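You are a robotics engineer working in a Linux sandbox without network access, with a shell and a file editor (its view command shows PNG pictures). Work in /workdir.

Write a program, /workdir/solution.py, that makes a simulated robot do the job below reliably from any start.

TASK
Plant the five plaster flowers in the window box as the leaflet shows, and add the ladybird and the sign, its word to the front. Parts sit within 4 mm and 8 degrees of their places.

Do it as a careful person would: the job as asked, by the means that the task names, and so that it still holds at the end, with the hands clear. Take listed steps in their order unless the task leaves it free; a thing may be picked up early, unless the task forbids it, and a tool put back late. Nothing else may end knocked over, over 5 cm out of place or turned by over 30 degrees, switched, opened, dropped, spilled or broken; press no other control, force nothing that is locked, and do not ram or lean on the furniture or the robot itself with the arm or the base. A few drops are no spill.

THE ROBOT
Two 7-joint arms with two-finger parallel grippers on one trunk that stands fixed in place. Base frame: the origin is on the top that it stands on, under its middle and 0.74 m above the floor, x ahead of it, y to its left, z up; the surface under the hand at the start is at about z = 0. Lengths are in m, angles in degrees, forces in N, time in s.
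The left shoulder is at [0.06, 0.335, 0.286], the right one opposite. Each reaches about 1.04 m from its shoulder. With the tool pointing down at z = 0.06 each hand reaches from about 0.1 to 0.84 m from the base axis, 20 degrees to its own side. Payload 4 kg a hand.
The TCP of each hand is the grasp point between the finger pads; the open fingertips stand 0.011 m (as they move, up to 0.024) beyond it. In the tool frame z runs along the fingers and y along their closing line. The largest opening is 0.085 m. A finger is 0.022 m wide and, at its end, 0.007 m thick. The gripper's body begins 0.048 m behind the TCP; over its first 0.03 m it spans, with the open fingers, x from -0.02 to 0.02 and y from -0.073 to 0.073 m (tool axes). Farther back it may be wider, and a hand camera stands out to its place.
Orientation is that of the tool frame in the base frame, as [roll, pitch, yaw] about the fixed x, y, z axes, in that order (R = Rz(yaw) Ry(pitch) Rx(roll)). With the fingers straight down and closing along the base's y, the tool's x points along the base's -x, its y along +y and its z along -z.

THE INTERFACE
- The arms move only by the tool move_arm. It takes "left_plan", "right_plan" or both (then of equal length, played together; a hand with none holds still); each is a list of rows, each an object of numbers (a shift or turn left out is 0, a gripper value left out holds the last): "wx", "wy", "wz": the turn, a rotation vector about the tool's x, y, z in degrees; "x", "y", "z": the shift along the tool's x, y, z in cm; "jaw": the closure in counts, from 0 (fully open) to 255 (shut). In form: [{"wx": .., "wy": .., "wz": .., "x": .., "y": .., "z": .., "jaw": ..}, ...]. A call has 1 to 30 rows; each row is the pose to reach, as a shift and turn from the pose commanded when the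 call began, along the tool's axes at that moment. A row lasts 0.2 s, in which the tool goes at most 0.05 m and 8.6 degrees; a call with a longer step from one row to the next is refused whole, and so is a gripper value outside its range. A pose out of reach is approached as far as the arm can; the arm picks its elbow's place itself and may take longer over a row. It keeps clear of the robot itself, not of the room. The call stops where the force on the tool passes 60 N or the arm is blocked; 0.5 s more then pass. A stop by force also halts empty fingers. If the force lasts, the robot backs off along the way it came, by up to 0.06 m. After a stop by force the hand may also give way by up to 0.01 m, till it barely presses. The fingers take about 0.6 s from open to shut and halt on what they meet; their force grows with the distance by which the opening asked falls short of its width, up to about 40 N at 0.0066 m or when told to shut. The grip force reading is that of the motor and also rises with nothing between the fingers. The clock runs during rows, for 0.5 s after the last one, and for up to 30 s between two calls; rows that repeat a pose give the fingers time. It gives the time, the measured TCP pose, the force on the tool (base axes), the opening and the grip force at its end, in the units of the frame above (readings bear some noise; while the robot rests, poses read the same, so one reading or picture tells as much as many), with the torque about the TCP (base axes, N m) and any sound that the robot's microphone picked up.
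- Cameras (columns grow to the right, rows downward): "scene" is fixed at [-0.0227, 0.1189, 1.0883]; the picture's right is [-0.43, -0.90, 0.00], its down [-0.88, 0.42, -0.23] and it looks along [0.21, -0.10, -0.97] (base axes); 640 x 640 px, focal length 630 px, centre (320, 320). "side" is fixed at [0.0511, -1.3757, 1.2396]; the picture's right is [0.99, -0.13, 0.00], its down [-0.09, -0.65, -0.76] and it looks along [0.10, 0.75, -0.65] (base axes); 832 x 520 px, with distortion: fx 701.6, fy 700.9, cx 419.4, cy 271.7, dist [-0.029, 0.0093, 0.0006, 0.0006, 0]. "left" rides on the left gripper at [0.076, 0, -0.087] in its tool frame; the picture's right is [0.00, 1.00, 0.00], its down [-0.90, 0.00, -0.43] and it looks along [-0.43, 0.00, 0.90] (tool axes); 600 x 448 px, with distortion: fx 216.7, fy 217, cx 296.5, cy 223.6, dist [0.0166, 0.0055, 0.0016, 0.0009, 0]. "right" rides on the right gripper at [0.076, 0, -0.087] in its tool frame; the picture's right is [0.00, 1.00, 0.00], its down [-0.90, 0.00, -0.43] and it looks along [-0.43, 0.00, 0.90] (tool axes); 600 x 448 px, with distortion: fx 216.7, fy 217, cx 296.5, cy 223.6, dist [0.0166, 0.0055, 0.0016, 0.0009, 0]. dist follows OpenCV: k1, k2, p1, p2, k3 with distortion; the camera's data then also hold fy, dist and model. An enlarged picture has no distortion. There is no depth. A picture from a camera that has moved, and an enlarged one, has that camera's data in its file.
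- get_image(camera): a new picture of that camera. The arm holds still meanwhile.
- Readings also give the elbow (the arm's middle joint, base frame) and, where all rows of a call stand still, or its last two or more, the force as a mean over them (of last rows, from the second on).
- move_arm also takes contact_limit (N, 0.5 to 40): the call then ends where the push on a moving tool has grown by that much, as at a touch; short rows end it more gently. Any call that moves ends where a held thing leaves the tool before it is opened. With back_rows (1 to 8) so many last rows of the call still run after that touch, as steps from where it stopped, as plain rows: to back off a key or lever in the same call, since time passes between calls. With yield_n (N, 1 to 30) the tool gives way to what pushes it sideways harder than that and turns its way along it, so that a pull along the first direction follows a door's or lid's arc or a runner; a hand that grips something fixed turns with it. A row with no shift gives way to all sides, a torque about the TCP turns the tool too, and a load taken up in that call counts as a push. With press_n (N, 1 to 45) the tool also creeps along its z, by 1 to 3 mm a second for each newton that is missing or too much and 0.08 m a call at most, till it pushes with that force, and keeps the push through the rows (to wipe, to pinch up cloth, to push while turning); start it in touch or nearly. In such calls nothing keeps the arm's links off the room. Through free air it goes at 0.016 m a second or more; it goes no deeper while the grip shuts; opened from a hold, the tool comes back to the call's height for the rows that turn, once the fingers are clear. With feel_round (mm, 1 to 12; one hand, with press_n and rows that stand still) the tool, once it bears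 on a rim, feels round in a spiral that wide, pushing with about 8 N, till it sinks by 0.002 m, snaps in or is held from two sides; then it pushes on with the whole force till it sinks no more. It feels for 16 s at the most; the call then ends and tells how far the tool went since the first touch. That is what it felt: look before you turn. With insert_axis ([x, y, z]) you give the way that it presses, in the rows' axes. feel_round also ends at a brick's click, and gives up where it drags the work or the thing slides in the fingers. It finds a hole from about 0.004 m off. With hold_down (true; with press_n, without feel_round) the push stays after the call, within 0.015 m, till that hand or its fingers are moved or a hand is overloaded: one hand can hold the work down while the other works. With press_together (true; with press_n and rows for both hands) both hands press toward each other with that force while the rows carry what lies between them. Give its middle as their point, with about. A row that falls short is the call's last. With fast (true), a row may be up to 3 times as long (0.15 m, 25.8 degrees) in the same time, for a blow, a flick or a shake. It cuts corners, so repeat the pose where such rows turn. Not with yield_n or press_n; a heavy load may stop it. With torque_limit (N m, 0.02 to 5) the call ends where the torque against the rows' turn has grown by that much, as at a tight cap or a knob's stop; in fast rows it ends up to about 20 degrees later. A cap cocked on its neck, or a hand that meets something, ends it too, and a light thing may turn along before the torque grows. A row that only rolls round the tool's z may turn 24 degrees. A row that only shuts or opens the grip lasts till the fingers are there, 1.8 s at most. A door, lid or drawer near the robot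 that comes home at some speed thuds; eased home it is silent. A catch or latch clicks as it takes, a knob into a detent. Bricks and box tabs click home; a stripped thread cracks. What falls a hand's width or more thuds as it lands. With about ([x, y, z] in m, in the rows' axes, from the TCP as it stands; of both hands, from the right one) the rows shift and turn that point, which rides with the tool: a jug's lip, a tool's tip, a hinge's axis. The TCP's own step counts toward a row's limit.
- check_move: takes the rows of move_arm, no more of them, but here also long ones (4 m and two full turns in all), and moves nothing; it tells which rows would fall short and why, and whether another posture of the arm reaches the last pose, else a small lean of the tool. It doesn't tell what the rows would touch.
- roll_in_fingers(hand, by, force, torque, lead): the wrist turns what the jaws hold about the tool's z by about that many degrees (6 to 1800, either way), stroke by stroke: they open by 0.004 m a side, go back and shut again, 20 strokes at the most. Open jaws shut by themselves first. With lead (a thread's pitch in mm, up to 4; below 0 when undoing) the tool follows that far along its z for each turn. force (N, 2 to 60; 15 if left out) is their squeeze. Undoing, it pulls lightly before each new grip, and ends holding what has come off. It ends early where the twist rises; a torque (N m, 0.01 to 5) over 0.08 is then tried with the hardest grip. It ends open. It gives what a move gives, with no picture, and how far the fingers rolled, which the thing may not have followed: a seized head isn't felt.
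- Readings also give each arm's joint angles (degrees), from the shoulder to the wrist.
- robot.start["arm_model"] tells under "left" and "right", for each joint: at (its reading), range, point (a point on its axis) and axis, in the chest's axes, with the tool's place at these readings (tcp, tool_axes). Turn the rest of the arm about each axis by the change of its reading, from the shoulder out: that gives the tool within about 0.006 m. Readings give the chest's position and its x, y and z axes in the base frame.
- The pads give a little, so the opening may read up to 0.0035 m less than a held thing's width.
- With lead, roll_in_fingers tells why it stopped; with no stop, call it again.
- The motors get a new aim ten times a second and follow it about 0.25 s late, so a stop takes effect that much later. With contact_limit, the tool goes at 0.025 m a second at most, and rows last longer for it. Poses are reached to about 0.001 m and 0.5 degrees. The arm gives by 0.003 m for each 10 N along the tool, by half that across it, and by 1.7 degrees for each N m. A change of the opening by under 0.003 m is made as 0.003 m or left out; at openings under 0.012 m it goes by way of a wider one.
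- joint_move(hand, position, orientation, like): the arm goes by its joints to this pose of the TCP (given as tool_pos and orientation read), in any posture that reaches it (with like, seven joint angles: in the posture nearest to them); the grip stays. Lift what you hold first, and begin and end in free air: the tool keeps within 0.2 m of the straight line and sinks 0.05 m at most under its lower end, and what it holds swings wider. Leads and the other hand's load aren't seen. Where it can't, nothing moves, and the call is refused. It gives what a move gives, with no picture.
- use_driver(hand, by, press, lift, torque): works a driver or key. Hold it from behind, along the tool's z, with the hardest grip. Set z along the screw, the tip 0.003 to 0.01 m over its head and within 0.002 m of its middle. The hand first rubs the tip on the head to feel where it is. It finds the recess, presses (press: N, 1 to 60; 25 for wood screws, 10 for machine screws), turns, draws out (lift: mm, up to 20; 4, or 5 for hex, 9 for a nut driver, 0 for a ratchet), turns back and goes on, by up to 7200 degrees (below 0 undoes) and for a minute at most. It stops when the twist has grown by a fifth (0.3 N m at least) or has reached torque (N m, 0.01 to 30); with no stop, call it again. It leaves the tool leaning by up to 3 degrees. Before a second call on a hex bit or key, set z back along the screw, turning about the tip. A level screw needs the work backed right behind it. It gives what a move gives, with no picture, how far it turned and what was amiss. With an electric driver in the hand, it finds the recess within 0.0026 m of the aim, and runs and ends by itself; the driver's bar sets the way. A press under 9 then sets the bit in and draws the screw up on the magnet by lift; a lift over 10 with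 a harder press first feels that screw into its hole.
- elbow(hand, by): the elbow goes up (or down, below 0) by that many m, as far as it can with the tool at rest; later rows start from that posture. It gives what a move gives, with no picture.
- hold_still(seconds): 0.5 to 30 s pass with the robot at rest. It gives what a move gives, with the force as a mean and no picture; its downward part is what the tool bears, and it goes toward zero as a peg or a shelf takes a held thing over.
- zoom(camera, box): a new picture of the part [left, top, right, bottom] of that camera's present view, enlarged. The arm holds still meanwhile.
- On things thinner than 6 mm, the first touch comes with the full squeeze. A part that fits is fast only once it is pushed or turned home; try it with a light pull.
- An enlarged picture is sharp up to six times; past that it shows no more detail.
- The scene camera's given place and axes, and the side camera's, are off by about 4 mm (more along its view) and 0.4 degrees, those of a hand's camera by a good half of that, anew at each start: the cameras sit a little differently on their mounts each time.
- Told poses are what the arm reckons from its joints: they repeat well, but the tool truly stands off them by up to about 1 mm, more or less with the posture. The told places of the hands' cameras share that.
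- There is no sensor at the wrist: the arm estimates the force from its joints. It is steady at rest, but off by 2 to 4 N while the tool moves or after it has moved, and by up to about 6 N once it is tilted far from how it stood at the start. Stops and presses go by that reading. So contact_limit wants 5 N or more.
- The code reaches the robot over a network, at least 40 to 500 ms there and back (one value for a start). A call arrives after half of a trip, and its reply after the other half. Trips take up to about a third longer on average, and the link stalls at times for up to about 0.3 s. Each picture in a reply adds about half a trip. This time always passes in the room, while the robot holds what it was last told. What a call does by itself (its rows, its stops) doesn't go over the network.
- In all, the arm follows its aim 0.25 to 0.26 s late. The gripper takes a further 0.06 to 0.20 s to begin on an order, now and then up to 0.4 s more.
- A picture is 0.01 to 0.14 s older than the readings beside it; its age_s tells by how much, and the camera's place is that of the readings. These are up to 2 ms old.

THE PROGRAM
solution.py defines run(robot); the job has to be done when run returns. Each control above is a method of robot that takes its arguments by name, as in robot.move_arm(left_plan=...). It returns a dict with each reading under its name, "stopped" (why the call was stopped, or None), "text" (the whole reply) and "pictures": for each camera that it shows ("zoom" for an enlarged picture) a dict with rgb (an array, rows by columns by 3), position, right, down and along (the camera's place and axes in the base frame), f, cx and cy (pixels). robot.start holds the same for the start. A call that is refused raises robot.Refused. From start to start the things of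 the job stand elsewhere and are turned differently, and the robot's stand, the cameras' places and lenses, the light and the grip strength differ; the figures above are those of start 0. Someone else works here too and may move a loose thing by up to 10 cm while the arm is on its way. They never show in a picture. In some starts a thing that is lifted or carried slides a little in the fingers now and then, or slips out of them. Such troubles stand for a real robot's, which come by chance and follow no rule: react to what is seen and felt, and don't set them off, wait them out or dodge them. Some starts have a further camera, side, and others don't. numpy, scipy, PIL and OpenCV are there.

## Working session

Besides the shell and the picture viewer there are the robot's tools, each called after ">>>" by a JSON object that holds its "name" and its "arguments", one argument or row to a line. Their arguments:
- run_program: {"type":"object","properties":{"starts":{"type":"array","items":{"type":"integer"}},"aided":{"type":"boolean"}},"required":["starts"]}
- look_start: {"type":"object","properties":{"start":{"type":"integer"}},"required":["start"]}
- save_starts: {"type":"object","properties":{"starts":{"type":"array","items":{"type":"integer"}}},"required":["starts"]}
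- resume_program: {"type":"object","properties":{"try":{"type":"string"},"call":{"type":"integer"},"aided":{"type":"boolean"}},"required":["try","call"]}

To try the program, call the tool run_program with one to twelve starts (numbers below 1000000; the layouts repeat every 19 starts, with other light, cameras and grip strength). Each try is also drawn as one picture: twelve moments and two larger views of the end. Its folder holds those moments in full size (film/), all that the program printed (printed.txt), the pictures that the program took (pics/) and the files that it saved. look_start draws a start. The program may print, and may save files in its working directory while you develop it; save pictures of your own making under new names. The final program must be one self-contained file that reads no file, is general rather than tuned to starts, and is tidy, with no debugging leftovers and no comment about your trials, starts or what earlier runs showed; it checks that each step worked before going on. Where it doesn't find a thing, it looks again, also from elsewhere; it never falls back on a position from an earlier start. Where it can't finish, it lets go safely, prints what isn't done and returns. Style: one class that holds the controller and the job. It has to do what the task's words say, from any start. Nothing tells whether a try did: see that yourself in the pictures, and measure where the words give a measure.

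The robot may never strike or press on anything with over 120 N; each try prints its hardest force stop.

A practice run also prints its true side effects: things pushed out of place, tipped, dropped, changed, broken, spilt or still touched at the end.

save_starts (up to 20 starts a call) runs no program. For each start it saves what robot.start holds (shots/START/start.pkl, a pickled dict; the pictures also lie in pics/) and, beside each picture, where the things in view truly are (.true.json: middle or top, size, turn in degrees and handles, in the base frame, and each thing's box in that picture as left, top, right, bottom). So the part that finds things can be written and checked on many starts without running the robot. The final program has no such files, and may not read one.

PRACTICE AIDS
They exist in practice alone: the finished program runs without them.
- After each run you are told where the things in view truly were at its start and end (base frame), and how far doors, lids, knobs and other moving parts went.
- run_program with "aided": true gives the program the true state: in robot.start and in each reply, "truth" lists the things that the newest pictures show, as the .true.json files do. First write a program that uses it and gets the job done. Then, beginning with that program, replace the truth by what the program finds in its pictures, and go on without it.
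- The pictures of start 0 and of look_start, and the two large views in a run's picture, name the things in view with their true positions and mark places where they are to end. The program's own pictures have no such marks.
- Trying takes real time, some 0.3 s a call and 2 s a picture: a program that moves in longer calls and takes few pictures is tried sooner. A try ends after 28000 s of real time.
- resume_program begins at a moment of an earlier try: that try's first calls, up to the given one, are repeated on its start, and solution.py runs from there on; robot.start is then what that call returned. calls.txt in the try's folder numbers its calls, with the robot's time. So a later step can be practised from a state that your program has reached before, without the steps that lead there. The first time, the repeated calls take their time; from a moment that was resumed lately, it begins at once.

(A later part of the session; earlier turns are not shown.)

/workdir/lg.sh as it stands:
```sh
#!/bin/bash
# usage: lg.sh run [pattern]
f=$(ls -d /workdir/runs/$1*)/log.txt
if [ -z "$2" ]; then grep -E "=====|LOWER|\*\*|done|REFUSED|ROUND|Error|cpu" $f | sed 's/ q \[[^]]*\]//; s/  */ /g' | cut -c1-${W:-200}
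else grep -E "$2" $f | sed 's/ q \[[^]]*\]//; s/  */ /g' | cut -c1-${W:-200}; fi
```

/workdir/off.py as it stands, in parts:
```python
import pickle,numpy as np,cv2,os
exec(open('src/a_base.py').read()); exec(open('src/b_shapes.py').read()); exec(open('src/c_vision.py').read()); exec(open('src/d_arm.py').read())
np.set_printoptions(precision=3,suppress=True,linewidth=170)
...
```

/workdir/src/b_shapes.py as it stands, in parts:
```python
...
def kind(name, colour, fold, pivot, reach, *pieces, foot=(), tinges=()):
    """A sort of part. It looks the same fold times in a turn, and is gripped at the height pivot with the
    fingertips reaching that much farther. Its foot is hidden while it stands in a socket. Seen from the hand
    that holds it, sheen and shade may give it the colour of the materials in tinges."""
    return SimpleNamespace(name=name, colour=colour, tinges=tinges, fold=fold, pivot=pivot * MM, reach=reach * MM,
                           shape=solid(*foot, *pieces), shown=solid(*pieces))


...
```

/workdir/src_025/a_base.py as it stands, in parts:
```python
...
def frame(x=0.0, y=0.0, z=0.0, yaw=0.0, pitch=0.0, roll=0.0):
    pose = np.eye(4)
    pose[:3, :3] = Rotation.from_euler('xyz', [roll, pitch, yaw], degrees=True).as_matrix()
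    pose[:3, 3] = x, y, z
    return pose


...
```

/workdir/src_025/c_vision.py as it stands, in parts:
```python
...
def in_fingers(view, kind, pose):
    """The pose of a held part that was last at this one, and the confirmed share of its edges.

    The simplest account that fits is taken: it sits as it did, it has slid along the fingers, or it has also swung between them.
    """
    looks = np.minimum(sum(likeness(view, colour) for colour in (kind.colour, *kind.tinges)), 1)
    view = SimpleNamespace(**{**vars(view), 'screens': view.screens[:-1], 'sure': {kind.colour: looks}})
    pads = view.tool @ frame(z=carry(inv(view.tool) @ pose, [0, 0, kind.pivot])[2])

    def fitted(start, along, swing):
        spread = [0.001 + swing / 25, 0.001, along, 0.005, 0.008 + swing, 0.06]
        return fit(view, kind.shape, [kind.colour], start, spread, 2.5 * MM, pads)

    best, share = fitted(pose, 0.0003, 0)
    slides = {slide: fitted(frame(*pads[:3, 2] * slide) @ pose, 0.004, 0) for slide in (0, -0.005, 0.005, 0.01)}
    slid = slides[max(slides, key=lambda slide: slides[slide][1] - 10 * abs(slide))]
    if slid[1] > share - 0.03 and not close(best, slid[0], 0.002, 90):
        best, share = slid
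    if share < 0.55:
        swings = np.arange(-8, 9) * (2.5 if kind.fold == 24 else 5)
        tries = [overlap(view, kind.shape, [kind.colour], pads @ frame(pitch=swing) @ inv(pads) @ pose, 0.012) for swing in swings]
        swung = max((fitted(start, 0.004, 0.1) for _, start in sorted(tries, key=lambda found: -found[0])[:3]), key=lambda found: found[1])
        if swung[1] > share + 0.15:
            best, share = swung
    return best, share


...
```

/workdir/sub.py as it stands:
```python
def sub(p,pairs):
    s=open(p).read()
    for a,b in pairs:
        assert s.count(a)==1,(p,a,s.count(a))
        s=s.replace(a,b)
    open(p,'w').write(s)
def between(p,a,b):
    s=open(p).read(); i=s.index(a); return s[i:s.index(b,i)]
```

>>> {"name": "run_program", "arguments": {
  "starts": [57,58,59,60,61,62,63,64,65,66,67,68]
}}

```text
start 57: the program ran to its end; ended at 737 s after 375 calls; force stops 0; side effects: none; picture: runs/027_start57/film.png
truly, at the start (base frame, m): plaster planter middle [0.319, -0.056, 0.023], turned -85.0 degrees; short stem middle [0.373, 0.19, 0.052], turned -87.0 degrees; leaf pair middle [0.351, 0.306, 0.007], turned -163.0 degrees; yellow daisy head middle [0.477, -0.196, 0.011], turned -93.0 degrees; medium stem middle [0.469, 0.16, 0.065], turned -87.0 degrees; leaf pair middle [0.204, 0.143, 0.007], turned 6.0 degrees; purple bud head middle [0.543, -0.322, 0.012], turned 13.0 degrees; long stem middle [0.466, 0.229, 0.078], turned -87.0 degrees; leaf pair middle [0.088, 0.124, 0.007], turned -165.0 degrees; red rose head middle [0.143, -0.409, 0.012], turned -28.0 degrees; medium stem middle [0.416, 0.227, 0.065], turned -87.0 degrees; leaf pair middle [0.433, -0.261, 0.007], turned 177.0 degrees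; blue star flower head middle [0.137, -0.161, 0.011], turned 169.0 degrees; short stem middle [0.419, 0.157, 0.052], turned -87.0 degrees; leaf pair middle [0.263, -0.3, 0.007], turned -90.0 degrees; pink daisy head middle [0.442, -0.317, 0.011], turned 15.0 degrees
truly, at the end (base frame, m): plaster planter middle [0.319, -0.056, 0.023], turned -85.0 degrees; short stem middle [0.353, -0.174, 0.06], turned -145.0 degrees; leaf pair middle [0.353, -0.174, 0.075], turned 130.0 degrees; yellow daisy head middle [0.33, 0.065, 0.104], turned -24.0 degrees; medium stem middle [0.335, 0.006, 0.073], turned -161.0 degrees; leaf pair middle [0.335, 0.006, 0.075], turned -50.0 degrees; purple bud head middle [0.334, 0.008, 0.131], turned -85.0 degrees; long stem middle [0.341, -0.054, 0.086], turned -98.0 degrees; leaf pair middle [0.347, -0.114, 0.075], turned 130.0 degrees; red rose head middle [0.343, -0.053, 0.157], turned -84.0 degrees; medium stem middle [0.347, -0.114, 0.073], turned -161.0 degrees; leaf pair middle [0.33, 0.066, 0.075], turned 130.0 degrees; blue star flower head middle [0.346, -0.116, 0.13], turned 131.0 degrees; leaf pair middle [0.341, -0.054, 0.075], turned -50.0 degrees; pink daisy head middle [0.353, -0.173, 0.104], turned 35.0 degrees; little sign middle [0.278, -0.001, 0.051], turned -85.0 degrees
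375 736s The window box is planted.

start 58: the program ran to its end; ended at 790 s after 405 calls; force stops 0; side effects: none; picture: runs/027_start58/film.png
truly, at the start (base frame, m): plaster planter middle [0.304, -0.02, 0.023], turned -89.0 degrees; short stem middle [0.273, 0.264, 0.052], turned -68.0 degrees; leaf pair middle [0.085, -0.03, 0.007], turned 112.0 degrees; yellow daisy head middle [0.173, -0.073, 0.011], turned -116.0 degrees; medium stem middle [0.374, 0.267, 0.065], turned -68.0 degrees; leaf pair middle [0.011, -0.094, 0.007], turned 46.0 degrees; purple bud head middle [0.192, -0.219, 0.012], turned -124.0 degrees; long stem middle [0.348, 0.332, 0.078], turned -68.0 degrees; leaf pair middle [0.422, 0.102, 0.007], turned 150.0 degrees; red rose head middle [0.171, -0.408, 0.012], turned 110.0 degrees; medium stem middle [0.302, 0.313, 0.065], turned -68.0 degrees; leaf pair middle [0.41, -0.16, 0.007], turned 91.0 degrees; blue star flower head middle [0.237, -0.312, 0.011], turned -164.0 degrees; short stem middle [0.328, 0.248, 0.052], turned -68.0 degrees; leaf pair middle [0.078, 0.118, 0.007], turned -27.0 degrees; pink daisy head middle [0.282, -0.233, 0.011], turned -168.0 degrees
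truly, at the end (base frame, m): plaster planter middle [0.304, -0.02, 0.023], turned -89.0 degrees; short stem middle [0.329, -0.139, 0.06], turned -164.0 degrees; leaf pair middle [0.329, -0.139, 0.075], turned 127.0 degrees; yellow daisy head middle [0.323, 0.1, 0.104], turned -29.0 degrees; medium stem middle [0.325, 0.041, 0.073], turned -74.0 degrees; leaf pair middle [0.324, 0.1, 0.075], turned 125.0 degrees; purple bud head middle [0.324, 0.043, 0.131], turned -89.0 degrees; long stem middle [0.326, -0.019, 0.086], turned -162.0 degrees; leaf pair middle [0.326, -0.019, 0.075], turned 126.0 degrees; red rose head middle [0.328, -0.018, 0.157], turned -89.0 degrees; medium stem middle [0.327, -0.079, 0.073], turned -118.0 degrees; leaf pair middle [0.328, -0.079, 0.075], turned 126.0 degrees; blue star flower head middle [0.328, -0.081, 0.13], turned -160.0 degrees; short stem middle [0.323, 0.101, 0.06], turned -73.0 degrees; leaf pair middle [0.325, 0.04, 0.075], turned -54.0 degrees; pink daisy head middle [0.329, -0.139, 0.104], turned -149.0 degrees
263 516s leaf pair: it lies otherwise than was thought
384 749s red rose: it lies otherwise than was thought
404 790s The window box is planted.

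start 59: the program ran to its end; ended at 687 s after 377 calls; force stops 0; side effects: none; picture: runs/027_start59/film.png
truly, at the start (base frame, m): plaster planter middle [0.345, 0.092, 0.023], turned -89.0 degrees; short stem middle [0.322, 0.364, 0.052], turned -91.0 degrees; leaf pair middle [0.458, 0.187, 0.007], turned -132.0 degrees; yellow daisy head middle [0.366, -0.14, 0.011], turned -135.0 degrees; medium stem middle [0.416, 0.327, 0.065], turned -91.0 degrees; leaf pair middle [0.199, 0.172, 0.007], turned -88.0 degrees; purple bud head middle [0.574, -0.25, 0.012], turned -142.0 degrees; long stem middle [0.417, 0.397, 0.078], turned -91.0 degrees; leaf pair middle [0.075, 0.208, 0.007], turned -60.0 degrees; red rose head middle [0.094, -0.036, 0.012], turned 79.0 degrees; medium stem middle [0.367, 0.398, 0.065], turned -91.0 degrees; leaf pair middle [0.463, -0.087, 0.007], turned -99.0 degrees; blue star flower head middle [0.459, -0.193, 0.011], turned -142.0 degrees; short stem middle [0.366, 0.328, 0.052], turned -91.0 degrees; leaf pair middle [0.217, -0.036, 0.007], turned -63.0 degrees; pink daisy head middle [0.248, 0.157, 0.011], turned -81.0 degrees
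truly, at the end (base frame, m): plaster planter middle [0.345, 0.092, 0.023], turned -89.0 degrees; short stem middle [0.369, -0.027, 0.06], turned -137.0 degrees; leaf pair middle [0.367, 0.153, 0.075], turned 126.0 degrees; yellow daisy head middle [0.366, 0.213, 0.104], turned -89.0 degrees; medium stem middle [0.366, 0.153, 0.073], turned -148.0 degrees; leaf pair middle [0.369, -0.027, 0.075], turned -54.0 degrees; purple bud head middle [0.365, 0.154, 0.131], turned -89.0 degrees; long stem middle [0.367, 0.093, 0.086], turned -99.0 degrees; leaf pair middle [0.366, 0.213, 0.075], turned -54.0 degrees; red rose head middle [0.369, 0.094, 0.157], turned -89.0 degrees; medium stem middle [0.368, 0.033, 0.073], turned -104.0 degrees; leaf pair middle [0.368, 0.033, 0.075], turned -60.0 degrees; blue star flower head middle [0.37, 0.033, 0.13], turned -89.0 degrees; short stem middle [0.366, 0.213, 0.06], turned -105.0 degrees; leaf pair middle [0.367, 0.093, 0.075], turned -54.0 degrees; pink daisy head middle [0.368, -0.027, 0.104], turned -149.0 degrees
377 687s The window box is planted.

start 60: the program ran to its end; ended at 743 s after 396 calls; force stops 0; side effects: none; picture: runs/027_start60/film.png
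truly, at the start (base frame, m): plaster planter middle [0.356, -0.084, 0.023], turned -91.0 degrees; short stem middle [0.22, 0.225, 0.052], turned -112.0 degrees; leaf pair middle [0.465, -0.18, 0.007], turned 45.0 degrees; yellow daisy head middle [0.241, -0.237, 0.011], turned 173.0 degrees; medium stem middle [0.296, 0.158, 0.065], turned -112.0 degrees; leaf pair middle [0.474, -0.081, 0.007], turned -98.0 degrees; purple bud head middle [0.512, -0.363, 0.012], turned -32.0 degrees; long stem middle [0.322, 0.223, 0.078], turned -112.0 degrees; leaf pair middle [0.162, -0.095, 0.007], turned -88.0 degrees; red rose head middle [0.153, -0.276, 0.012], turned 155.0 degrees; medium stem middle [0.275, 0.241, 0.065], turned -112.0 degrees; leaf pair middle [0.229, 0.024, 0.007], turned 168.0 degrees; blue star flower head middle [0.243, -0.307, 0.011], turned 105.0 degrees; short stem middle [0.249, 0.176, 0.052], turned -112.0 degrees; leaf pair middle [0.38, -0.452, 0.007], turned -165.0 degrees; pink daisy head middle [0.146, -0.169, 0.011], turned 123.0 degrees
truly, at the end (base frame, m): plaster planter middle [0.356, -0.084, 0.023], turned -91.0 degrees; short stem middle [0.376, -0.204, 0.06], turned 150.0 degrees; leaf pair middle [0.379, 0.036, 0.075], turned 124.0 degrees; yellow daisy head middle [0.38, 0.035, 0.104], turned -151.0 degrees; medium stem middle [0.379, -0.024, 0.073], turned -93.0 degrees; leaf pair middle [0.376, -0.204, 0.075], turned -58.0 degrees; purple bud head middle [0.378, -0.022, 0.131], turned -91.0 degrees; long stem middle [0.378, -0.084, 0.086], turned 167.0 degrees; leaf pair middle [0.378, -0.024, 0.075], turned -56.0 degrees; red rose head middle [0.38, -0.084, 0.157], turned -90.0 degrees; medium stem middle [0.377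, -0.144, 0.073], turned 165.0 degrees; leaf pair middle [0.378, -0.084, 0.075], turned 124.0 degrees; blue star flower head middle [0.375, -0.143, 0.13], turned 53.0 degrees; short stem middle [0.379, 0.036, 0.06], turned -62.0 degrees; leaf pair middle [0.377, -0.145, 0.075], turned -56.0 degrees; pink daisy head middle [0.376, -0.204, 0.104], turned 149.0 degrees
185 346s leaf pair: the fingers did not get hold of it
208 391s leaf pair: it is not where it was
396 743s The window box is planted.

start 61: the program ran to its end; ended at 756 s after 376 calls; force stops 0; side effects: none; picture: runs/027_start61/film.png
truly, at the start (base frame, m): plaster planter middle [0.376, 0.032, 0.023], turned -95.0 degrees; short stem middle [0.353, 0.336, 0.052], turned -76.0 degrees; leaf pair middle [0.071, 0.203, 0.007], turned 119.0 degrees; yellow daisy head middle [0.23, -0.214, 0.011], turned -69.0 degrees; medium stem middle [0.454, 0.326, 0.065], turned -76.0 degrees; leaf pair middle [0.478, 0.134, 0.007], turned 104.0 degrees; purple bud head middle [0.449, -0.351, 0.012], turned 143.0 degrees; long stem middle [0.437, 0.394, 0.078], turned -76.0 degrees; leaf pair middle [0.215, 0.298, 0.007], turned -174.0 degrees; red rose head middle [0.402, -0.17, 0.012], turned 124.0 degrees; medium stem middle [0.388, 0.381, 0.065], turned -76.0 degrees; leaf pair middle [0.178, -0.315, 0.007], turned 146.0 degrees; blue star flower head middle [0.52, -0.24, 0.011], turned -76.0 degrees; short stem middle [0.406, 0.314, 0.052], turned -76.0 degrees; leaf pair middle [0.439, -0.259, 0.007], turned -43.0 degrees; pink daisy head middle [0.148, 0.009, 0.011], turned -54.0 degrees
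truly, at the end (base frame, m): plaster planter middle [0.376, 0.032, 0.023], turned -95.0 degrees; short stem middle [0.388, -0.09, 0.06], turned -171.0 degrees; leaf pair middle [0.402, 0.089, 0.075], turned -60.0 degrees; yellow daisy head middle [0.407, 0.149, 0.104], turned -35.0 degrees; leaf pair middle [0.387, -0.09, 0.075], turned -60.0 degrees; purple bud head middle [0.402, 0.092, 0.131], turned -95.0 degrees; long stem middle [0.397, 0.03, 0.086], turned -79.0 degrees; leaf pair middle [0.408, 0.15, 0.075], turned -59.0 degrees; red rose head middle [0.4, 0.032, 0.157], turned -94.0 degrees; medium stem middle [0.393, -0.03, 0.073], turned -139.0 degrees; leaf pair middle [0.393, -0.03, 0.075], turned 120.0 degrees; blue star flower head middle [0.395, -0.03, 0.13], turned -95.0 degrees; leaf pair middle [0.397, 0.03, 0.075], turned -60.0 degrees; pink daisy head middle [0.388, -0.09, 0.104], turned 25.0 degrees; little sign middle [0.344, 0.094, 0.051], turned -94.0 degrees; painted ladybird middle [0.338, -0.054, 0.05], turned -94.0 degrees
376 756s The window box is planted.

start 62: the program ran to its end; ended at 783 s after 379 calls; force stops 0; side effects: none; picture: runs/027_start62/film.png
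truly, at the start (base frame, m): plaster planter middle [0.242, 0.005, 0.023], turned -88.0 degrees; short stem middle [0.234, 0.281, 0.052], turned -79.0 degrees; leaf pair middle [-0.026, 0.167, 0.007], turned -93.0 degrees; yellow daisy head middle [0.141, -0.204, 0.011], turned 104.0 degrees; medium stem middle [0.334, 0.265, 0.065], turned -79.0 degrees; leaf pair middle [0.383, 0.121, 0.007], turned 8.0 degrees; purple bud head middle [0.371, -0.007, 0.012], turned -142.0 degrees; long stem middle [0.32, 0.334, 0.078], turned -79.0 degrees; leaf pair middle [0.044, -0.219, 0.007], turned -172.0 degrees; red rose head middle [0.32, -0.413, 0.012], turned 133.0 degrees; medium stem middle [0.271, 0.324, 0.065], turned -79.0 degrees; leaf pair middle [0.376, -0.286, 0.007], turned -42.0 degrees; blue star flower head middle [0.04, -0.126, 0.011], turned -133.0 degrees; short stem middle [0.285, 0.256, 0.052], turned -79.0 degrees; leaf pair middle [0.383, -0.133, 0.007], turned 139.0 degrees; pink daisy head middle [0.256, -0.331, 0.011], turned -168.0 degrees
truly, at the end (base frame, m): plaster planter middle [0.242, 0.005, 0.023], turned -88.0 degrees; short stem middle [0.269, -0.114, 0.06], turned 168.0 degrees; leaf pair middle [0.259, 0.126, 0.075], turned 127.0 degrees; yellow daisy head middle [0.259, 0.126, 0.104], turned 152.0 degrees; medium stem middle [0.261, 0.066, 0.073], turned -102.0 degrees; leaf pair middle [0.262, 0.066, 0.075], turned -53.0 degrees; purple bud head middle [0.26, 0.068, 0.131], turned -88.0 degrees; long stem middle [0.264, 0.007, 0.086], turned 168.0 degrees; leaf pair middle [0.269, -0.114, 0.075], turned -52.0 degrees; red rose head middle [0.265, 0.008, 0.157], turned -87.0 degrees; medium stem middle [0.267, -0.054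, 0.073], turned -102.0 degrees; leaf pair middle [0.264, 0.006, 0.075], turned -53.0 degrees; blue star flower head middle [0.268, -0.053, 0.13], turned -88.0 degrees; short stem middle [0.259, 0.126, 0.06], turned 5.0 degrees; leaf pair middle [0.266, -0.054, 0.075], turned -53.0 degrees; pink daisy head middle [0.269, -0.114, 0.104], turned -148.0 degrees
379 782s The window box is planted.

start 63: the program ran to its end; ended at 769 s after 394 calls; force stops 0; side effects: none; picture: runs/027_start63/film.png
truly, at the start (base frame, m): plaster planter middle [0.365, 0.036, 0.023], turned -91.0 degrees; short stem middle [0.32, 0.322, 0.052], turned -79.0 degrees; leaf pair middle [0.48, 0.028, 0.007], turned 19.0 degrees; yellow daisy head middle [0.155, 0.036, 0.011], turned -17.0 degrees; medium stem middle [0.42, 0.305, 0.065], turned -79.0 degrees; leaf pair middle [0.474, 0.133, 0.007], turned 165.0 degrees; purple bud head middle [0.408, -0.195, 0.012], turned 173.0 degrees; long stem middle [0.407, 0.374, 0.078], turned -79.0 degrees; leaf pair middle [0.234, -0.259, 0.007], turned 31.0 degrees; red rose head middle [0.22, -0.178, 0.012], turned 139.0 degrees; medium stem middle [0.358, 0.365, 0.065], turned -79.0 degrees; leaf pair middle [0.165, -0.077, 0.007], turned -128.0 degrees; blue star flower head middle [0.471, -0.316, 0.011], turned 57.0 degrees; short stem middle [0.371, 0.296, 0.052], turned -79.0 degrees; leaf pair middle [0.164, 0.153, 0.007], turned -32.0 degrees; pink daisy head middle [0.586, -0.282, 0.011], turned -94.0 degrees
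truly, at the end (base frame, m): plaster planter middle [0.365, 0.036, 0.023], turned -91.0 degrees; short stem middle [0.386, -0.084, 0.06], turned -166.0 degrees; leaf pair middle [0.389, 0.156, 0.075], turned -56.0 degrees; yellow daisy head middle [0.389, 0.156, 0.104], turned -91.0 degrees; medium stem middle [0.388, 0.096, 0.073], turned -149.0 degrees; leaf pair middle [0.385, -0.084, 0.075], turned 124.0 degrees; purple bud head middle [0.387, 0.098, 0.131], turned -91.0 degrees; long stem middle [0.387, 0.036, 0.086], turned -77.0 degrees; leaf pair middle [0.388, 0.036, 0.075], turned 124.0 degrees; red rose head middle [0.389, 0.037, 0.157], turned -90.0 degrees; medium stem middle [0.386, -0.024, 0.073], turned -91.0 degrees; leaf pair middle [0.388, 0.096, 0.075], turned -56.0 degrees; blue star flower head middle [0.385, -0.025, 0.13], turned 125.0 degrees; short stem middle [0.389, 0.156, 0.06], turned -89.0 degrees; leaf pair middle [0.387, -0.024, 0.075], turned -56.0 degrees; pink daisy head middle [0.386, -0.084, 0.104], turned -91.0 degrees
184 354s leaf pair: the fingers did not get hold of it
207 405s leaf pair: it is not where it was
282 561s leaf pair: it has to come in otherwise than was thought
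394 769s The window box is planted.

start 64: the program ran to its end; ended at 827 s after 381 calls; force stops 0; side effects: none; picture: runs/027_start64/film.png
truly, at the start (base frame, m): plaster planter middle [0.312, 0.049, 0.023], turned 87.0 degrees; short stem middle [0.312, 0.307, 0.052], turned -90.0 degrees; leaf pair middle [0.202, 0.043, 0.007], turned 151.0 degrees; yellow daisy head middle [0.07, -0.206, 0.011], turned -61.0 degrees; medium stem middle [0.407, 0.272, 0.065], turned -90.0 degrees; leaf pair middle [0.123, 0.212, 0.007], turned 15.0 degrees; purple bud head middle [0.484, -0.126, 0.012], turned 57.0 degrees; long stem middle [0.407, 0.342, 0.078], turned -90.0 degrees; leaf pair middle [0.4, -0.235, 0.007], turned 145.0 degrees; red rose head middle [0.204, -0.269, 0.012], turned -99.0 degrees; medium stem middle [0.357, 0.342, 0.065], turned -90.0 degrees; leaf pair middle [0.47, -0.001, 0.007], turned 9.0 degrees; blue star flower head middle [0.477, -0.282, 0.011], turned 135.0 degrees; short stem middle [0.357, 0.272, 0.052], turned -90.0 degrees; leaf pair middle [0.474, -0.225, 0.007], turned 174.0 degrees; pink daisy head middle [0.326, -0.194, 0.011], turned -48.0 degrees
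truly, at the end (base frame, m): plaster planter middle [0.312, 0.049, 0.023], turned 87.0 degrees; short stem middle [0.295, 0.17, 0.06], turned 12.0 degrees; leaf pair middle [0.293, 0.11, 0.075], turned -58.0 degrees; yellow daisy head middle [0.284, -0.07, 0.104], turned 87.0 degrees; medium stem middle [0.287, -0.01, 0.073], turned -92.0 degrees; leaf pair middle [0.284, -0.07, 0.075], turned 122.0 degrees; purple bud head middle [0.289, -0.012, 0.131], turned 87.0 degrees; long stem middle [0.29, 0.05, 0.086], turned 178.0 degrees; leaf pair middle [0.291, 0.05, 0.075], turned 122.0 degrees; red rose head middle [0.289, 0.048, 0.157], turned 88.0 degrees; medium stem middle [0.293, 0.11, 0.073], turned -138.0 degrees; leaf pair middle [0.287, -0.01, 0.075], turned 122.0 degrees; blue star flower head middle [0.292, 0.108, 0.13], turned 159.0 degrees; short stem middle [0.284, -0.07, 0.06], turned -121.0 degrees; leaf pair middle [0.296, 0.169, 0.075], turned -58.0 degrees; pink daisy head middle [0.295, 0.169, 0.104], turned -33.0 degrees
243 529s leaf pair: it has to come in otherwise than was thought
381 827s The window box is planted.

start 65: the program ran to its end; ended at 709 s after 378 calls; force stops 0; side effects: none; picture: runs/027_start65/film.png
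truly, at the start (base frame, m): plaster planter middle [0.315, -0.052, 0.023], turned -91.0 degrees; short stem middle [0.297, 0.209, 0.052], turned -96.0 degrees; leaf pair middle [0.127, 0.064, 0.007], turned 130.0 degrees; yellow daisy head middle [0.263, -0.381, 0.011], turned 14.0 degrees; medium stem middle [0.387, 0.164, 0.065], turned -96.0 degrees; leaf pair middle [0.089, -0.09, 0.007], turned 88.0 degrees; purple bud head middle [0.185, -0.396, 0.012], turned 37.0 degrees; long stem middle [0.395, 0.233, 0.078], turned -96.0 degrees; leaf pair middle [0.44, -0.07, 0.007], turned -135.0 degrees; red rose head middle [0.346, -0.427, 0.012], turned -125.0 degrees; medium stem middle [0.345, 0.239, 0.065], turned -96.0 degrees; leaf pair middle [0.309, -0.277, 0.007], turned -173.0 degrees; blue star flower head middle [0.415, -0.276, 0.011], turned -119.0 degrees; short stem middle [0.338, 0.169, 0.052], turned -96.0 degrees; leaf pair middle [0.207, -0.207, 0.007], turned -49.0 degrees; pink daisy head middle [0.472, -0.362, 0.011], turned 116.0 degrees
truly, at the end (base frame, m): plaster planter middle [0.315, -0.052, 0.023], turned -91.0 degrees; short stem middle [0.334, -0.173, 0.06], turned -138.0 degrees; leaf pair middle [0.334, -0.173, 0.075], turned 124.0 degrees; yellow daisy head middle [0.34, 0.067, 0.104], turned 89.0 degrees; medium stem middle [0.338, 0.008, 0.073], turned -122.0 degrees; leaf pair middle [0.336, -0.113, 0.075], turned 124.0 degrees; purple bud head middle [0.338, 0.009, 0.131], turned -93.0 degrees; long stem middle [0.337, -0.052, 0.086], turned -108.0 degrees; leaf pair middle [0.339, 0.008, 0.075], turned -56.0 degrees; red rose head middle [0.339, -0.051, 0.157], turned -91.0 degrees; medium stem middle [0.336, -0.112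, 0.073], turned -91.0 degrees; leaf pair middle [0.337, -0.052, 0.075], turned 124.0 degrees; blue star flower head middle [0.338, -0.113, 0.13], turned -91.0 degrees; short stem middle [0.34, 0.067, 0.06], turned -91.0 degrees; leaf pair middle [0.34, 0.067, 0.075], turned 124.0 degrees; pink daisy head middle [0.335, -0.172, 0.104], turned 149.0 degrees
243 465s leaf pair: it has to come in otherwise than was thought
265 503s leaf pair: it has to come in otherwise than was thought
378 708s The window box is planted.

start 66: the program ran to its end; ended at 760 s after 389 calls; force stops 0; side effects: none; picture: runs/027_start66/film.png
truly, at the start (base frame, m): plaster planter middle [0.299, 0.092, 0.023], turned -89.0 degrees; short stem middle [0.306, 0.352, 0.052], turned -77.0 degrees; leaf pair middle [0.168, 0.298, 0.007], turned -103.0 degrees; yellow daisy head middle [0.256, -0.107, 0.011], turned -67.0 degrees; medium stem middle [0.407, 0.339, 0.065], turned -77.0 degrees; leaf pair middle [0.421, 0.144, 0.007], turned -172.0 degrees; purple bud head middle [0.392, -0.275, 0.012], turned -126.0 degrees; long stem middle [0.391, 0.407, 0.078], turned -77.0 degrees; leaf pair middle [0.302, -0.178, 0.007], turned 39.0 degrees; red rose head middle [0.133, 0.007, 0.012], turned -65.0 degrees; medium stem middle [0.342, 0.396, 0.065], turned -77.0 degrees; leaf pair middle [0.147, 0.126, 0.007], turned -121.0 degrees; blue star flower head middle [0.375, -0.192, 0.011], turned 172.0 degrees; short stem middle [0.358, 0.328, 0.052], turned -77.0 degrees; leaf pair middle [0.112, -0.131, 0.007], turned 104.0 degrees; pink daisy head middle [0.417, -0.019, 0.011], turned 118.0 degrees
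truly, at the end (base frame, m): plaster planter middle [0.299, 0.092, 0.023], turned -89.0 degrees; short stem middle [0.324, -0.028, 0.06], turned -102.0 degrees; leaf pair middle [0.323, -0.028, 0.075], turned 125.0 degrees; yellow daisy head middle [0.318, 0.212, 0.104], turned -29.0 degrees; medium stem middle [0.322, 0.032, 0.073], turned -103.0 degrees; leaf pair middle [0.318, 0.213, 0.075], turned -54.0 degrees; purple bud head middle [0.319, 0.154, 0.131], turned -89.0 degrees; long stem middle [0.321, 0.092, 0.086], turned -179.0 degrees; leaf pair middle [0.32, 0.152, 0.075], turned 127.0 degrees; red rose head middle [0.323, 0.094, 0.157], turned -88.0 degrees; medium stem middle [0.32, 0.152, 0.073], turned -106.0 degrees; leaf pair middle [0.322, 0.033, 0.075], turned -54.0 degrees; blue star flower head middle [0.323, 0.031, 0.13], turned -161.0 degrees; short stem middle [0.318, 0.212, 0.06], turned -120.0 degrees; leaf pair middle [0.321, 0.093, 0.075], turned 126.0 degrees; pink daisy head middle [0.324, -0.028, 0.104], turned 152.0 degrees
60 139s sign: it lies otherwise than was thought
83 175s long stem: it lies otherwise than was thought
105 213s medium stem: it lies otherwise than was thought
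108 217s medium stem: it lies otherwise than was thought
149 292s short stem: it lies otherwise than was thought
171 328s short stem: it lies otherwise than was thought
389 760s The window box is planted.

start 67: the program ran to its end; ended at 853 s after 396 calls; force stops 0; side effects: none; picture: runs/027_start67/film.png
truly, at the start (base frame, m): plaster planter middle [0.336, 0.082, 0.023], turned -83.0 degrees; short stem middle [0.363, 0.38, 0.052], turned -73.0 degrees; leaf pair middle [0.21, 0.025, 0.007], turned -92.0 degrees; yellow daisy head middle [0.183, -0.297, 0.011], turned -135.0 degrees; medium stem middle [0.464, 0.374, 0.065], turned -73.0 degrees; leaf pair middle [0.205, 0.313, 0.007], turned -112.0 degrees; purple bud head middle [0.452, -0.153, 0.012], turned 38.0 degrees; long stem middle [0.443, 0.441, 0.078], turned -73.0 degrees; leaf pair middle [0.139, 0.1, 0.007], turned 113.0 degrees; red rose head middle [0.382, -0.237, 0.012], turned 168.0 degrees; medium stem middle [0.395, 0.427, 0.065], turned -73.0 degrees; leaf pair middle [0.47, -0.015, 0.007], turned 39.0 degrees; blue star flower head middle [0.268, -0.287, 0.011], turned 5.0 degrees; short stem middle [0.416, 0.36, 0.052], turned -73.0 degrees; leaf pair middle [0.118, -0.073, 0.007], turned -25.0 degrees; pink daisy head middle [0.089, -0.165, 0.011], turned -14.0 degrees
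truly, at the end (base frame, m): plaster planter middle [0.336, 0.082, 0.023], turned -83.0 degrees; short stem middle [0.373, -0.035, 0.06], turned -142.0 degrees; leaf pair middle [0.358, 0.085, 0.075], turned 132.0 degrees; yellow daisy head middle [0.344, 0.203, 0.104], turned -84.0 degrees; medium stem middle [0.351, 0.144, 0.073], turned -114.0 degrees; leaf pair middle [0.373, -0.034, 0.075], turned 132.0 degrees; purple bud head middle [0.349, 0.146, 0.131], turned -84.0 degrees; long stem middle [0.358, 0.084, 0.086], turned -128.0 degrees; leaf pair middle [0.35, 0.144, 0.075], turned -48.0 degrees; red rose head middle [0.36, 0.085, 0.157], turned -82.0 degrees; medium stem middle [0.365, 0.024, 0.073], turned -157.0 degrees; leaf pair middle [0.343, 0.203, 0.075], turned 132.0 degrees; blue star flower head middle [0.363, 0.025, 0.13], turned 61.0 degrees; short stem middle [0.343, 0.203, 0.06], turned -98.0 degrees; leaf pair middle [0.365, 0.024, 0.075], turned -48.0 degrees; pink daisy head middle [0.373, -0.035, 0.104], turned 97.0 degrees
46 109s ladybird: the fingers did not get hold of it
50 124s ladybird: it is not where it was
396 853s The window box is planted.

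start 68: the program ran to its end; ended at 815 s after 382 calls; force stops 0; side effects: none; picture: runs/027_start68/film.png
truly, at the start (base frame, m): plaster planter middle [0.33, 0.049, 0.023], turned -84.0 degrees; short stem middle [0.279, 0.321, 0.052], turned -97.0 degrees; leaf pair middle [0.092, 0.02, 0.007], turned -122.0 degrees; yellow daisy head middle [0.342, -0.262, 0.011], turned 170.0 degrees; medium stem middle [0.369, 0.274, 0.065], turned -97.0 degrees; leaf pair middle [0.487, 0.082, 0.007], turned 30.0 degrees; purple bud head middle [0.403, -0.171, 0.012], turned 88.0 degrees; long stem middle [0.378, 0.344, 0.078], turned -97.0 degrees; leaf pair middle [0.102, 0.127, 0.007], turned 103.0 degrees; red rose head middle [0.222, -0.187, 0.012], turned 163.0 degrees; medium stem middle [0.328, 0.35, 0.065], turned -97.0 degrees; leaf pair middle [0.063, -0.122, 0.007], turned 73.0 degrees; blue star flower head middle [0.255, -0.276, 0.011], turned -91.0 degrees; short stem middle [0.319, 0.28, 0.052], turned -97.0 degrees; leaf pair middle [0.553, -0.222, 0.007], turned -24.0 degrees; pink daisy head middle [0.169, 0.058, 0.011], turned 41.0 degrees
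truly, at the end (base frame, m): plaster planter middle [0.33, 0.049, 0.023], turned -84.0 degrees; short stem middle [0.365, -0.068, 0.06], turned 154.0 degrees; leaf pair middle [0.366, -0.068, 0.075], turned 132.0 degrees; yellow daisy head middle [0.338, 0.171, 0.104], turned 156.0 degrees; medium stem middle [0.345, 0.111, 0.073], turned -159.0 degrees; leaf pair middle [0.359, -0.008, 0.075], turned -49.0 degrees; purple bud head middle [0.344, 0.113, 0.131], turned -84.0 degrees; long stem middle [0.351, 0.051, 0.086], turned -98.0 degrees; leaf pair middle [0.345, 0.111, 0.075], turned -49.0 degrees; red rose head middle [0.353, 0.052, 0.157], turned -83.0 degrees; medium stem middle [0.358, -0.008, 0.073], turned -174.0 degrees; leaf pair middle [0.351, 0.051, 0.075], turned 131.0 degrees; blue star flower head middle [0.36, -0.008, 0.13], turned -84.0 degrees; leaf pair middle [0.337, 0.171, 0.075], turned 130.0 degrees; pink daisy head middle [0.365, -0.068, 0.104], turned 36.0 degrees; little sign middle [0.287, 0.103, 0.051], turned -84.0 degrees
382 815s The window box is planted.
```

```bash
cd /workdir && python st1.py 027 2>&1 | tail -30; python st2.py 027 | awk '$3>5||$3<-5||$NF>2||$NF<-2'; W=170 ./lg.sh 027_start59 "done|=====" | sed -n 15,24p
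```

```text
  done 60 med [ 0.   0.  -0.1  0.   0.  -0.6] sd [0.3 0.3 0.3 0.1 0.1 1.2]
       027_start65:172 [ 0.3 -0.4  0.4 -0.  -0.1  3.3] 
== leaf pair misses 0 []
  load 60 med [-0.1  0.1  0.   0.   0.1 -0.1] sd [0.3 0.3 0.  0.  0.1 0.3]
       027_start59:225 [-1.4  0.8  3.  -0.   0.  -3.3] [0.43, 0.43, 0.5, 0.34, 0.29, 0.47, 0.52, 0.47]
       027_start63:282 [ 0.5 -0.8  0.1  0.   0.1 -9.4] [0.96, 0.96, 0.96, 0.96, 0.96]
       027_start64:243 [ 1.1 -0.5  0.2  0.   0.2 -7. ] [0.98, 0.99, 0.99, 0.99, 0.98]
       027_start64:267 [-1.7  0.2 -0.1 -0.   0.2 -7.9] [0.91, 0.9, 0.91, 0.9, 0.9]
       027_start65:243 [  0.4   0.2  -0.1  -0.   -0.4 -10.1] [0.99, 0.98, 0.98, 0.98, 0.72]
       027_start65:265 [ 1.  -0.3 -0.   0.1 -0.1  6.3] [0.94, 0.95, 0.94, 0.94, 0.22]
  lower 61 med [ 0.   0.1 -0.3  0.   0.   0. ] sd [0.4 0.4 0.6 0.1 0.1 0.1]
       027_start59:229 [-1.2 -0.2  2.3 -0.1  0.1  0.1] 
  done 60 med [ 0.1  0.3 -0.1  0.   0.   0. ] sd [0.6 0.9 0.3 0.1 0.1 0.3]
       027_start59:234 [ 0.   0.5 -0.1 -0.2 -0.  -5.3] 
       027_start59:275 [ 2.3  0.9 -0.4  0.   0.   0.4] 
== head misses 0 []
  load 60 med [0.  0.2 0.  0.  0.1 0. ] sd [0.3 0.3 0.  0.  0.1 0.4]
       027_start57:305 [-2.6  0.3 -2.  -0.   0.1  0.2] [0.94, 0.93, 0.13, 0.94, 0.93]
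       027_start59:288 [-2.6  0.  -0.   0.   0.1 -0.1] [0.94, 0.94, 0.99, 0.93, 0.93]
       027_start59:308 [ 0.8 -0.1  0.2  0.   0.1 -6.6] [0.99, 0.99, 1.0, 1.0, 0.12]
       027_start60:346 [ 0.7  0.2 -0.  -0.  -0.1 -3.5] [0.95, 0.94, 0.95, 0.94, 0.94]
       027_start63:364 [ 2.   0.1  2.2 -0.  -0.   4.4] [0.99, 0.98, 0.97, 0.14, 0.13]
       027_start63:386 [-3.3 -0.  -3.2  0.   0.   0.5] [1.0, 1.0, 1.0, 1.0, 1.0]
       027_start65:331 [-1.2 -0.3 -0.1  0.   0.1 -7.4] [0.85, 0.87, 0.86, 0.87, 0.87]
  lower 60 med [-0.1  0.3 -0.1  0.   0.   0. ] sd [0.8 0.6 0.5 0.1 0.1 0.1]
       027_start57:369 [-0.4  0.7  2.3  0.2 -0.  -0.1] 
  done 60 med [ 0.   0.2 -0.1 -0.1  0.  -0.1] sd [0.7 0.7 0.3 0.2 0.3 0.3]
       027_start59:295 [ 0.8  2.8 -0.4  0.   0.1 -0.3] 
       027_start59:375 [ 0.9  2.7 -0.5 -0.1 -0.1  0.2] 
       027_start68:299 [-2.3 -0.2 -0.4 -0.2  0.1 -0.1] 
start62:272  turn  -89.8 lean   15 w 56.0 56.0 F   17 dyaw  -0.8 sum -90.6 z  -0.5 end   0.7
start59:268  turn  -89.9 lean   -0 w 55.9 55.9 F   16 dyaw  -0.7 sum -90.6 z  -0.3 end   0.4
start58:252  turn  -90.0 lean   30 w 56.0 56.0 F   20 dyaw   0.5 sum -89.5 z  -0.2 end  -0.8
start68:251  turn  -89.8 lean   15 w 56.1 56.1 F   20 dyaw   0.5 sum -89.3 z  -0.0 end  -0.9
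start64:267  turn  -15.2 lean    0 w 20.8 20.8 F   19 dyaw  -7.9 sum -23.1 z  -0.8 end   0.1
start64:243  turn  -15.1 lean  -15 w 20.8 20.8 F   19 dyaw  -6.7 sum -21.8 z  -0.3 end  -0.0
start59:225  turn  -15.1 lean   15 w 20.7 20.7 F   16 dyaw  -3.2 sum -18.3 z   2.3 end  -5.3
start58:212  turn  -15.2 lean    0 w 20.8 20.8 F   20 dyaw  -2.8 sum -18.0 z  -0.0 end  -0.3
start65:224  turn  -15.1 lean    0 w 20.8 20.8 F   21 dyaw  -2.8 sum -17.9 z  -1.3 end  -0.0
start57:264  turn  -14.8 lean    0 w 20.7 20.7 F   19 dyaw  -2.0 sum -16.8 z  -0.7 end  -0.2
start68:230  turn  -15.1 lean    0 w 20.9 20.9 F   20 dyaw  -1.6 sum -16.7 z  -0.4 end  -0.3
start67:287  turn  -15.0 lean    0 w 20.6 20.6 F   26 dyaw  -1.5 sum -16.5 z  -0.5 end  -0.2
start61:245  turn  -14.8 lean   30 w 20.8 20.8 F   18 dyaw  -1.2 sum -16.0 z  -1.2 end   0.7
start57:243  turn  -14.9 lean    0 w 20.7 20.7 F   19 dyaw  -1.1 sum -16.0 z  -0.8 end  -0.1
start60:284  turn  -15.0 lean    0 w 21.2 20.8 F   18 dyaw  -1.1 sum -16.1 z  -2.2 end  -2.0
start68:271  turn  -14.9 lean   30 w 20.9 20.9 F   20 dyaw  -0.2 sum -15.1 z   0.2 end   0.3
start65:265  turn   15.1 lean   15 w 20.8 20.8 F   21 dyaw   6.1 sum  21.2 z  -0.4 end   0.1
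start61:266  turn   89.9 lean  -15 w 55.9 55.9 F   20 dyaw   0.9 sum  90.8 z  -1.1 end  -0.3
start66:281  turn   89.9 lean   15 w 56.0 56.0 F   19 dyaw   1.2 sum  91.1 z  -0.7 end  -1.1
 174 313.7 ===== leaf pair x 0 cpu 21
 194 349.2 done leaf pair (1.1 -0.1 -0.5 | 0.1 -0.1 -0.1)
 194 349.2 ===== leaf pair x -60 cpu 25
 213 389.0 done leaf pair (0.8 0.0 -0.4 | -0.1 0.3 -0.0)
 213 389.0 ===== leaf pair x 60 cpu 27
 234 428.1 done leaf pair (0.0 0.5 -0.1 | -0.2 -0.0 -5.3)
 234 428.1 ===== leaf pair x -120 cpu 31
 255 472.1 done leaf pair (2.2 1.9 -0.4 | -0.1 -0.0 -0.2)
 255 472.1 ===== leaf pair x 120 cpu 32
 275 505.9 done leaf pair (2.3 0.9 -0.4 | 0.0 0.0 0.4)
```

View /workdir/runs/027_start59/ov/0225_hover.jpg

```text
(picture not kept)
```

```bash
cd /workdir && cat hv.py m17.py m18.py | head -80
```

```text
from off import *
import glob,re,sys
KINDS={k.name:k for k in (YELLOW,PINK,STAR,ROSE,BUD,SHORT,MEDIUM,LONG,LEAF,LADYBIRD,SIGN)}
def cases(pat,first_only=True):
    for d in sorted(glob.glob(f'runs/{pat}*')):
        run=os.path.basename(d); idx=[(f,json.load(open(f))) for f in sorted(glob.glob(d+'/pics/*_zoom.json'))]
        w=None; fresh=False; todo=[]
        for l in open(d+'/log.txt'):
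            t=l.split()
            if len(t)<3: continue
            if t[2] in('jaw','mv','feel','jm'): w=float(re.search(r' w (\S+) ',l)[1])*1e-3
            if t[2]=='jaw': fresh=True
            if t[2]=='loose':
                if fresh or not first_only: todo.append([int(t[0]),w,None])
                fresh=False; last=int(t[0])
            if t[2]=='load' and todo and todo[-1][0]==last: todo[-1].append(np.array(re.search(r'tool axes \(([^)]*)\)',l)[1].replace('|',' ').split(),float))
            if t[2]=='LOWER' and todo and todo[-1][0]==last and todo[-1][2] is None:
                todo[-1][2]=(t[3],float(re.search(r'off \(([^)]*)\)',l)[1].split()[2])-float(t[-1])*1e3)
        for n,w,low,*old in todo:
            h=pickle.load(open(f'{d}/hover{n}.pkl','rb'))
            name=min(idx,key=lambda f:abs(f[1]['f']-h['focal'])+1e3*norm(np.array(f[1]['position'])-h['told'][:3,3]))[0]
            yield dict(run=run,n=n,w=w,low=low,old=old[0] if old else None,name=os.path.basename(name)[:-5],**h)
def view_of(c): return make_view(pic(c['run'],c['name']),c['gains'],c['told'],inv(c['told'])@c['pose'])
if __name__=='__main__':
    C=list(cases(sys.argv[1])); pickle.dump(C,open(f'cases{sys.argv[1]}.pkl','wb')); print(len(C))
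from hv import *
import time
from multiprocessing import Pool
cv2.setNumThreads(1)
def one(c):
    K=KINDS[c['kind']]; v=view_of(c); pose=c['tool']@inv(c['grip'])
    b=hand_boxes(c['w'],carry(inv(c['grip']),K.shape.skin)); v.tool=c['tool']; v.screens=b[[0,1,2,3,4,-1]]
    global fit
    F=[]; import off; f0=off.fit
    def f(*a): o=f0(*a); F.append(o); return o
    off.fit=f; p,s=in_fingers(v,K,pose); off.fit=f0
    g=lambda p: gap(c['grip'],inv(p)@c['tool'])*[1e3,1e3,1e3,1/DEG,1/DEG,1/DEG]
    return g(p),s,[(g(a)[[0,2]].round(1).tolist(),round(float(b),2)) for a,b in F]
if __name__=='__main__':
    C=sum((pickle.load(open(f'cases{r}.pkl','rb')) for r in sys.argv[1:]),[]); t=time.time()
    R=Pool(2).map(one,C); np.set_printoptions(precision=1)
    grp=lambda k:'stem' if 'stem' in k else k if k in('sign','ladybird','leaf pair') else 'head'
    for k in('ladybird','sign','stem','leaf pair','head'):
        S=[(c,r) for c,r in zip(C,R) if grp(c['kind'])==k]; A=np.array([r[0] for c,r in S]); sh=np.array([r[1] for c,r in S])
        Z=np.array([r[2][1][0][1] for c,r in S])
        print(k,len(S),'med',np.median(A,0),'sd',1.48*np.median(abs(A-np.median(A,0)),0),'share',(np.percentile(sh,[0,10,50])*100).round(),'loose z',np.percentile(Z,[5,50,95]))
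        for c,r in S:
            if abs(r[0][:3]).max()>1.6 or abs(r[0][3:5]).max()>1.5 or r[1]<.6 or (c['low'] and abs(c['low'][1])>2.5): print('   ',c['run'],c['n'],c['kind'],r[0],f'{r[1]:.2f}',c['low'],c['old'][:3] if c['old'] is not None else None,r[2][:4])
    D=[]
    for c,r in zip(C,R):
        if 'stem' in c['kind'] and c['old'] is not None and abs(c['old'][:3]).max()<2:
            foot=lambda g: inv(c['grip']@nudge(g/[1e3,1e3,1e3,1/DEG,1/DEG,1/DEG]))[:3,3]*1e3
            D.append([foot(r[0])-foot(0*r[0]),foot(c['old'])-foot(0*r[0])])
    D=np.array(D); np.set_printoptions(precision=2); print('foot new',D[:,0].mean(0),D[:,0].std(0),'old',D[:,1].mean(0),D[:,1].std(0),'diff',(D[:,0]-D[:,1]).mean(0),(D[:,0]-D[:,1]).std(0),abs(D[:,0]-D[:,1]).max(0))
    print(time.time()-t)
from hv import *
import off
C=sum((pickle.load(open(f,'rb')) for f in glob.glob('cases*.pkl')),[]); out=[]
for a in sys.argv[1:]:
    r,n=a.split(':'); c=[c for c in C if c['run'].endswith(r) and c['n']==int(n)][0]
    K=KINDS[c['kind']]; v=view_of(c); pose=c['tool']@inv(c['grip'])
    b=hand_boxes(c['w'],carry(inv(c['grip']),K.shape.skin)); v.tool=c['tool']; v.screens=b[[0,1,2,3,4,-1]]
    F=[]; f0=off.fit
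    def f(*a): F.append(a[0]); return f0(*a)
    off.fit=f; p,s=in_fingers(v,K,pose); off.fit=f0; v=F[0]
    lo,sz=window(v,K.shape,inv(v.pose)@p,25); sc=420/sz.max()
    im=overlay(v,[(K.shape,p,K.colour)],3); lk=cv2.resize(np.dstack([np.uint8(likeness(v,K.colour)*255)]*3),None,fx=3,fy=3)
    cut=lambda im: cv2.resize(im[lo[1]*3:(lo[1]+sz[1])*3,lo[0]*3:(lo[0]+sz[0])*3],None,fx=sc/3,fy=sc/3,interpolation=cv2.INTER_AREA)
    pad=lambda im: np.pad(im,((0,425-im.shape[0]),(0,425-im.shape[1]),(0,0)))
    o=np.vstack([pad(np.uint8((cut(im)/255)**.7*255)),pad(cut(lk))]); cv2.putText(o,f'{a} {s:.2f}',(4,14),0,.5,(0,255,255)); out.append(o)
cv2.imwrite('v/a.png',np.hstack(out))
```

```bash
cd /workdir && python - <<'E'
from sub import *
sub('src/c_vision.py',[("""    best, share = fitted(pose, 0.0003, 0)
    slides = {slide: fitted(frame(*pads[:3, 2] * slide) @ pose, 0.004, 0) for slide in (0, -0.005, 0.005, 0.01)}
""","""    twists = {twist: fitted(pose @ frame(yaw=twist), 0.0003, 0) for twist in ((0,) if kind.fold == 24 else (0, -8, 8))}
    twist = max(twists, key=lambda twist: twists[twist][1] - abs(twist) / 200)
    (best, share), pose = twists[twist], pose @ frame(yaw=twist)
    slides = {slide: fitted(frame(*pads[:3, 2] * slide) @ pose, 0.004, 0) for slide in (0, -0.005, 0.005, 0.01)}
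"""),
("it sits as it did, it has slid along the fingers, or it has also swung between them.","it has only twisted a little, it has slid along the fingers, or it has also swung.")])
E
python hv.py 027; ls cases*; OMP_NUM_THREADS=1 timeout 550 python m17.py 024 025 027 2>&1 | cut -c1-200
```

```text
204
cases020.pkl
cases027.pkl
Traceback (most recent call last):
  File "/workdir/m17.py", line 15, in <module>
    C=sum((pickle.load(open(f'cases{r}.pkl','rb')) for r in sys.argv[1:]),[]); t=time.time()
  File "/workdir/m17.py", line 15, in <genexpr>
    C=sum((pickle.load(open(f'cases{r}.pkl','rb')) for r in sys.argv[1:]),[]); t=time.time()
                       ~~~~^^^^^^^^^^^^^^^^^^^^^^
FileNotFoundError: [Errno 2] No such file or directory: 'cases024.pkl'
```

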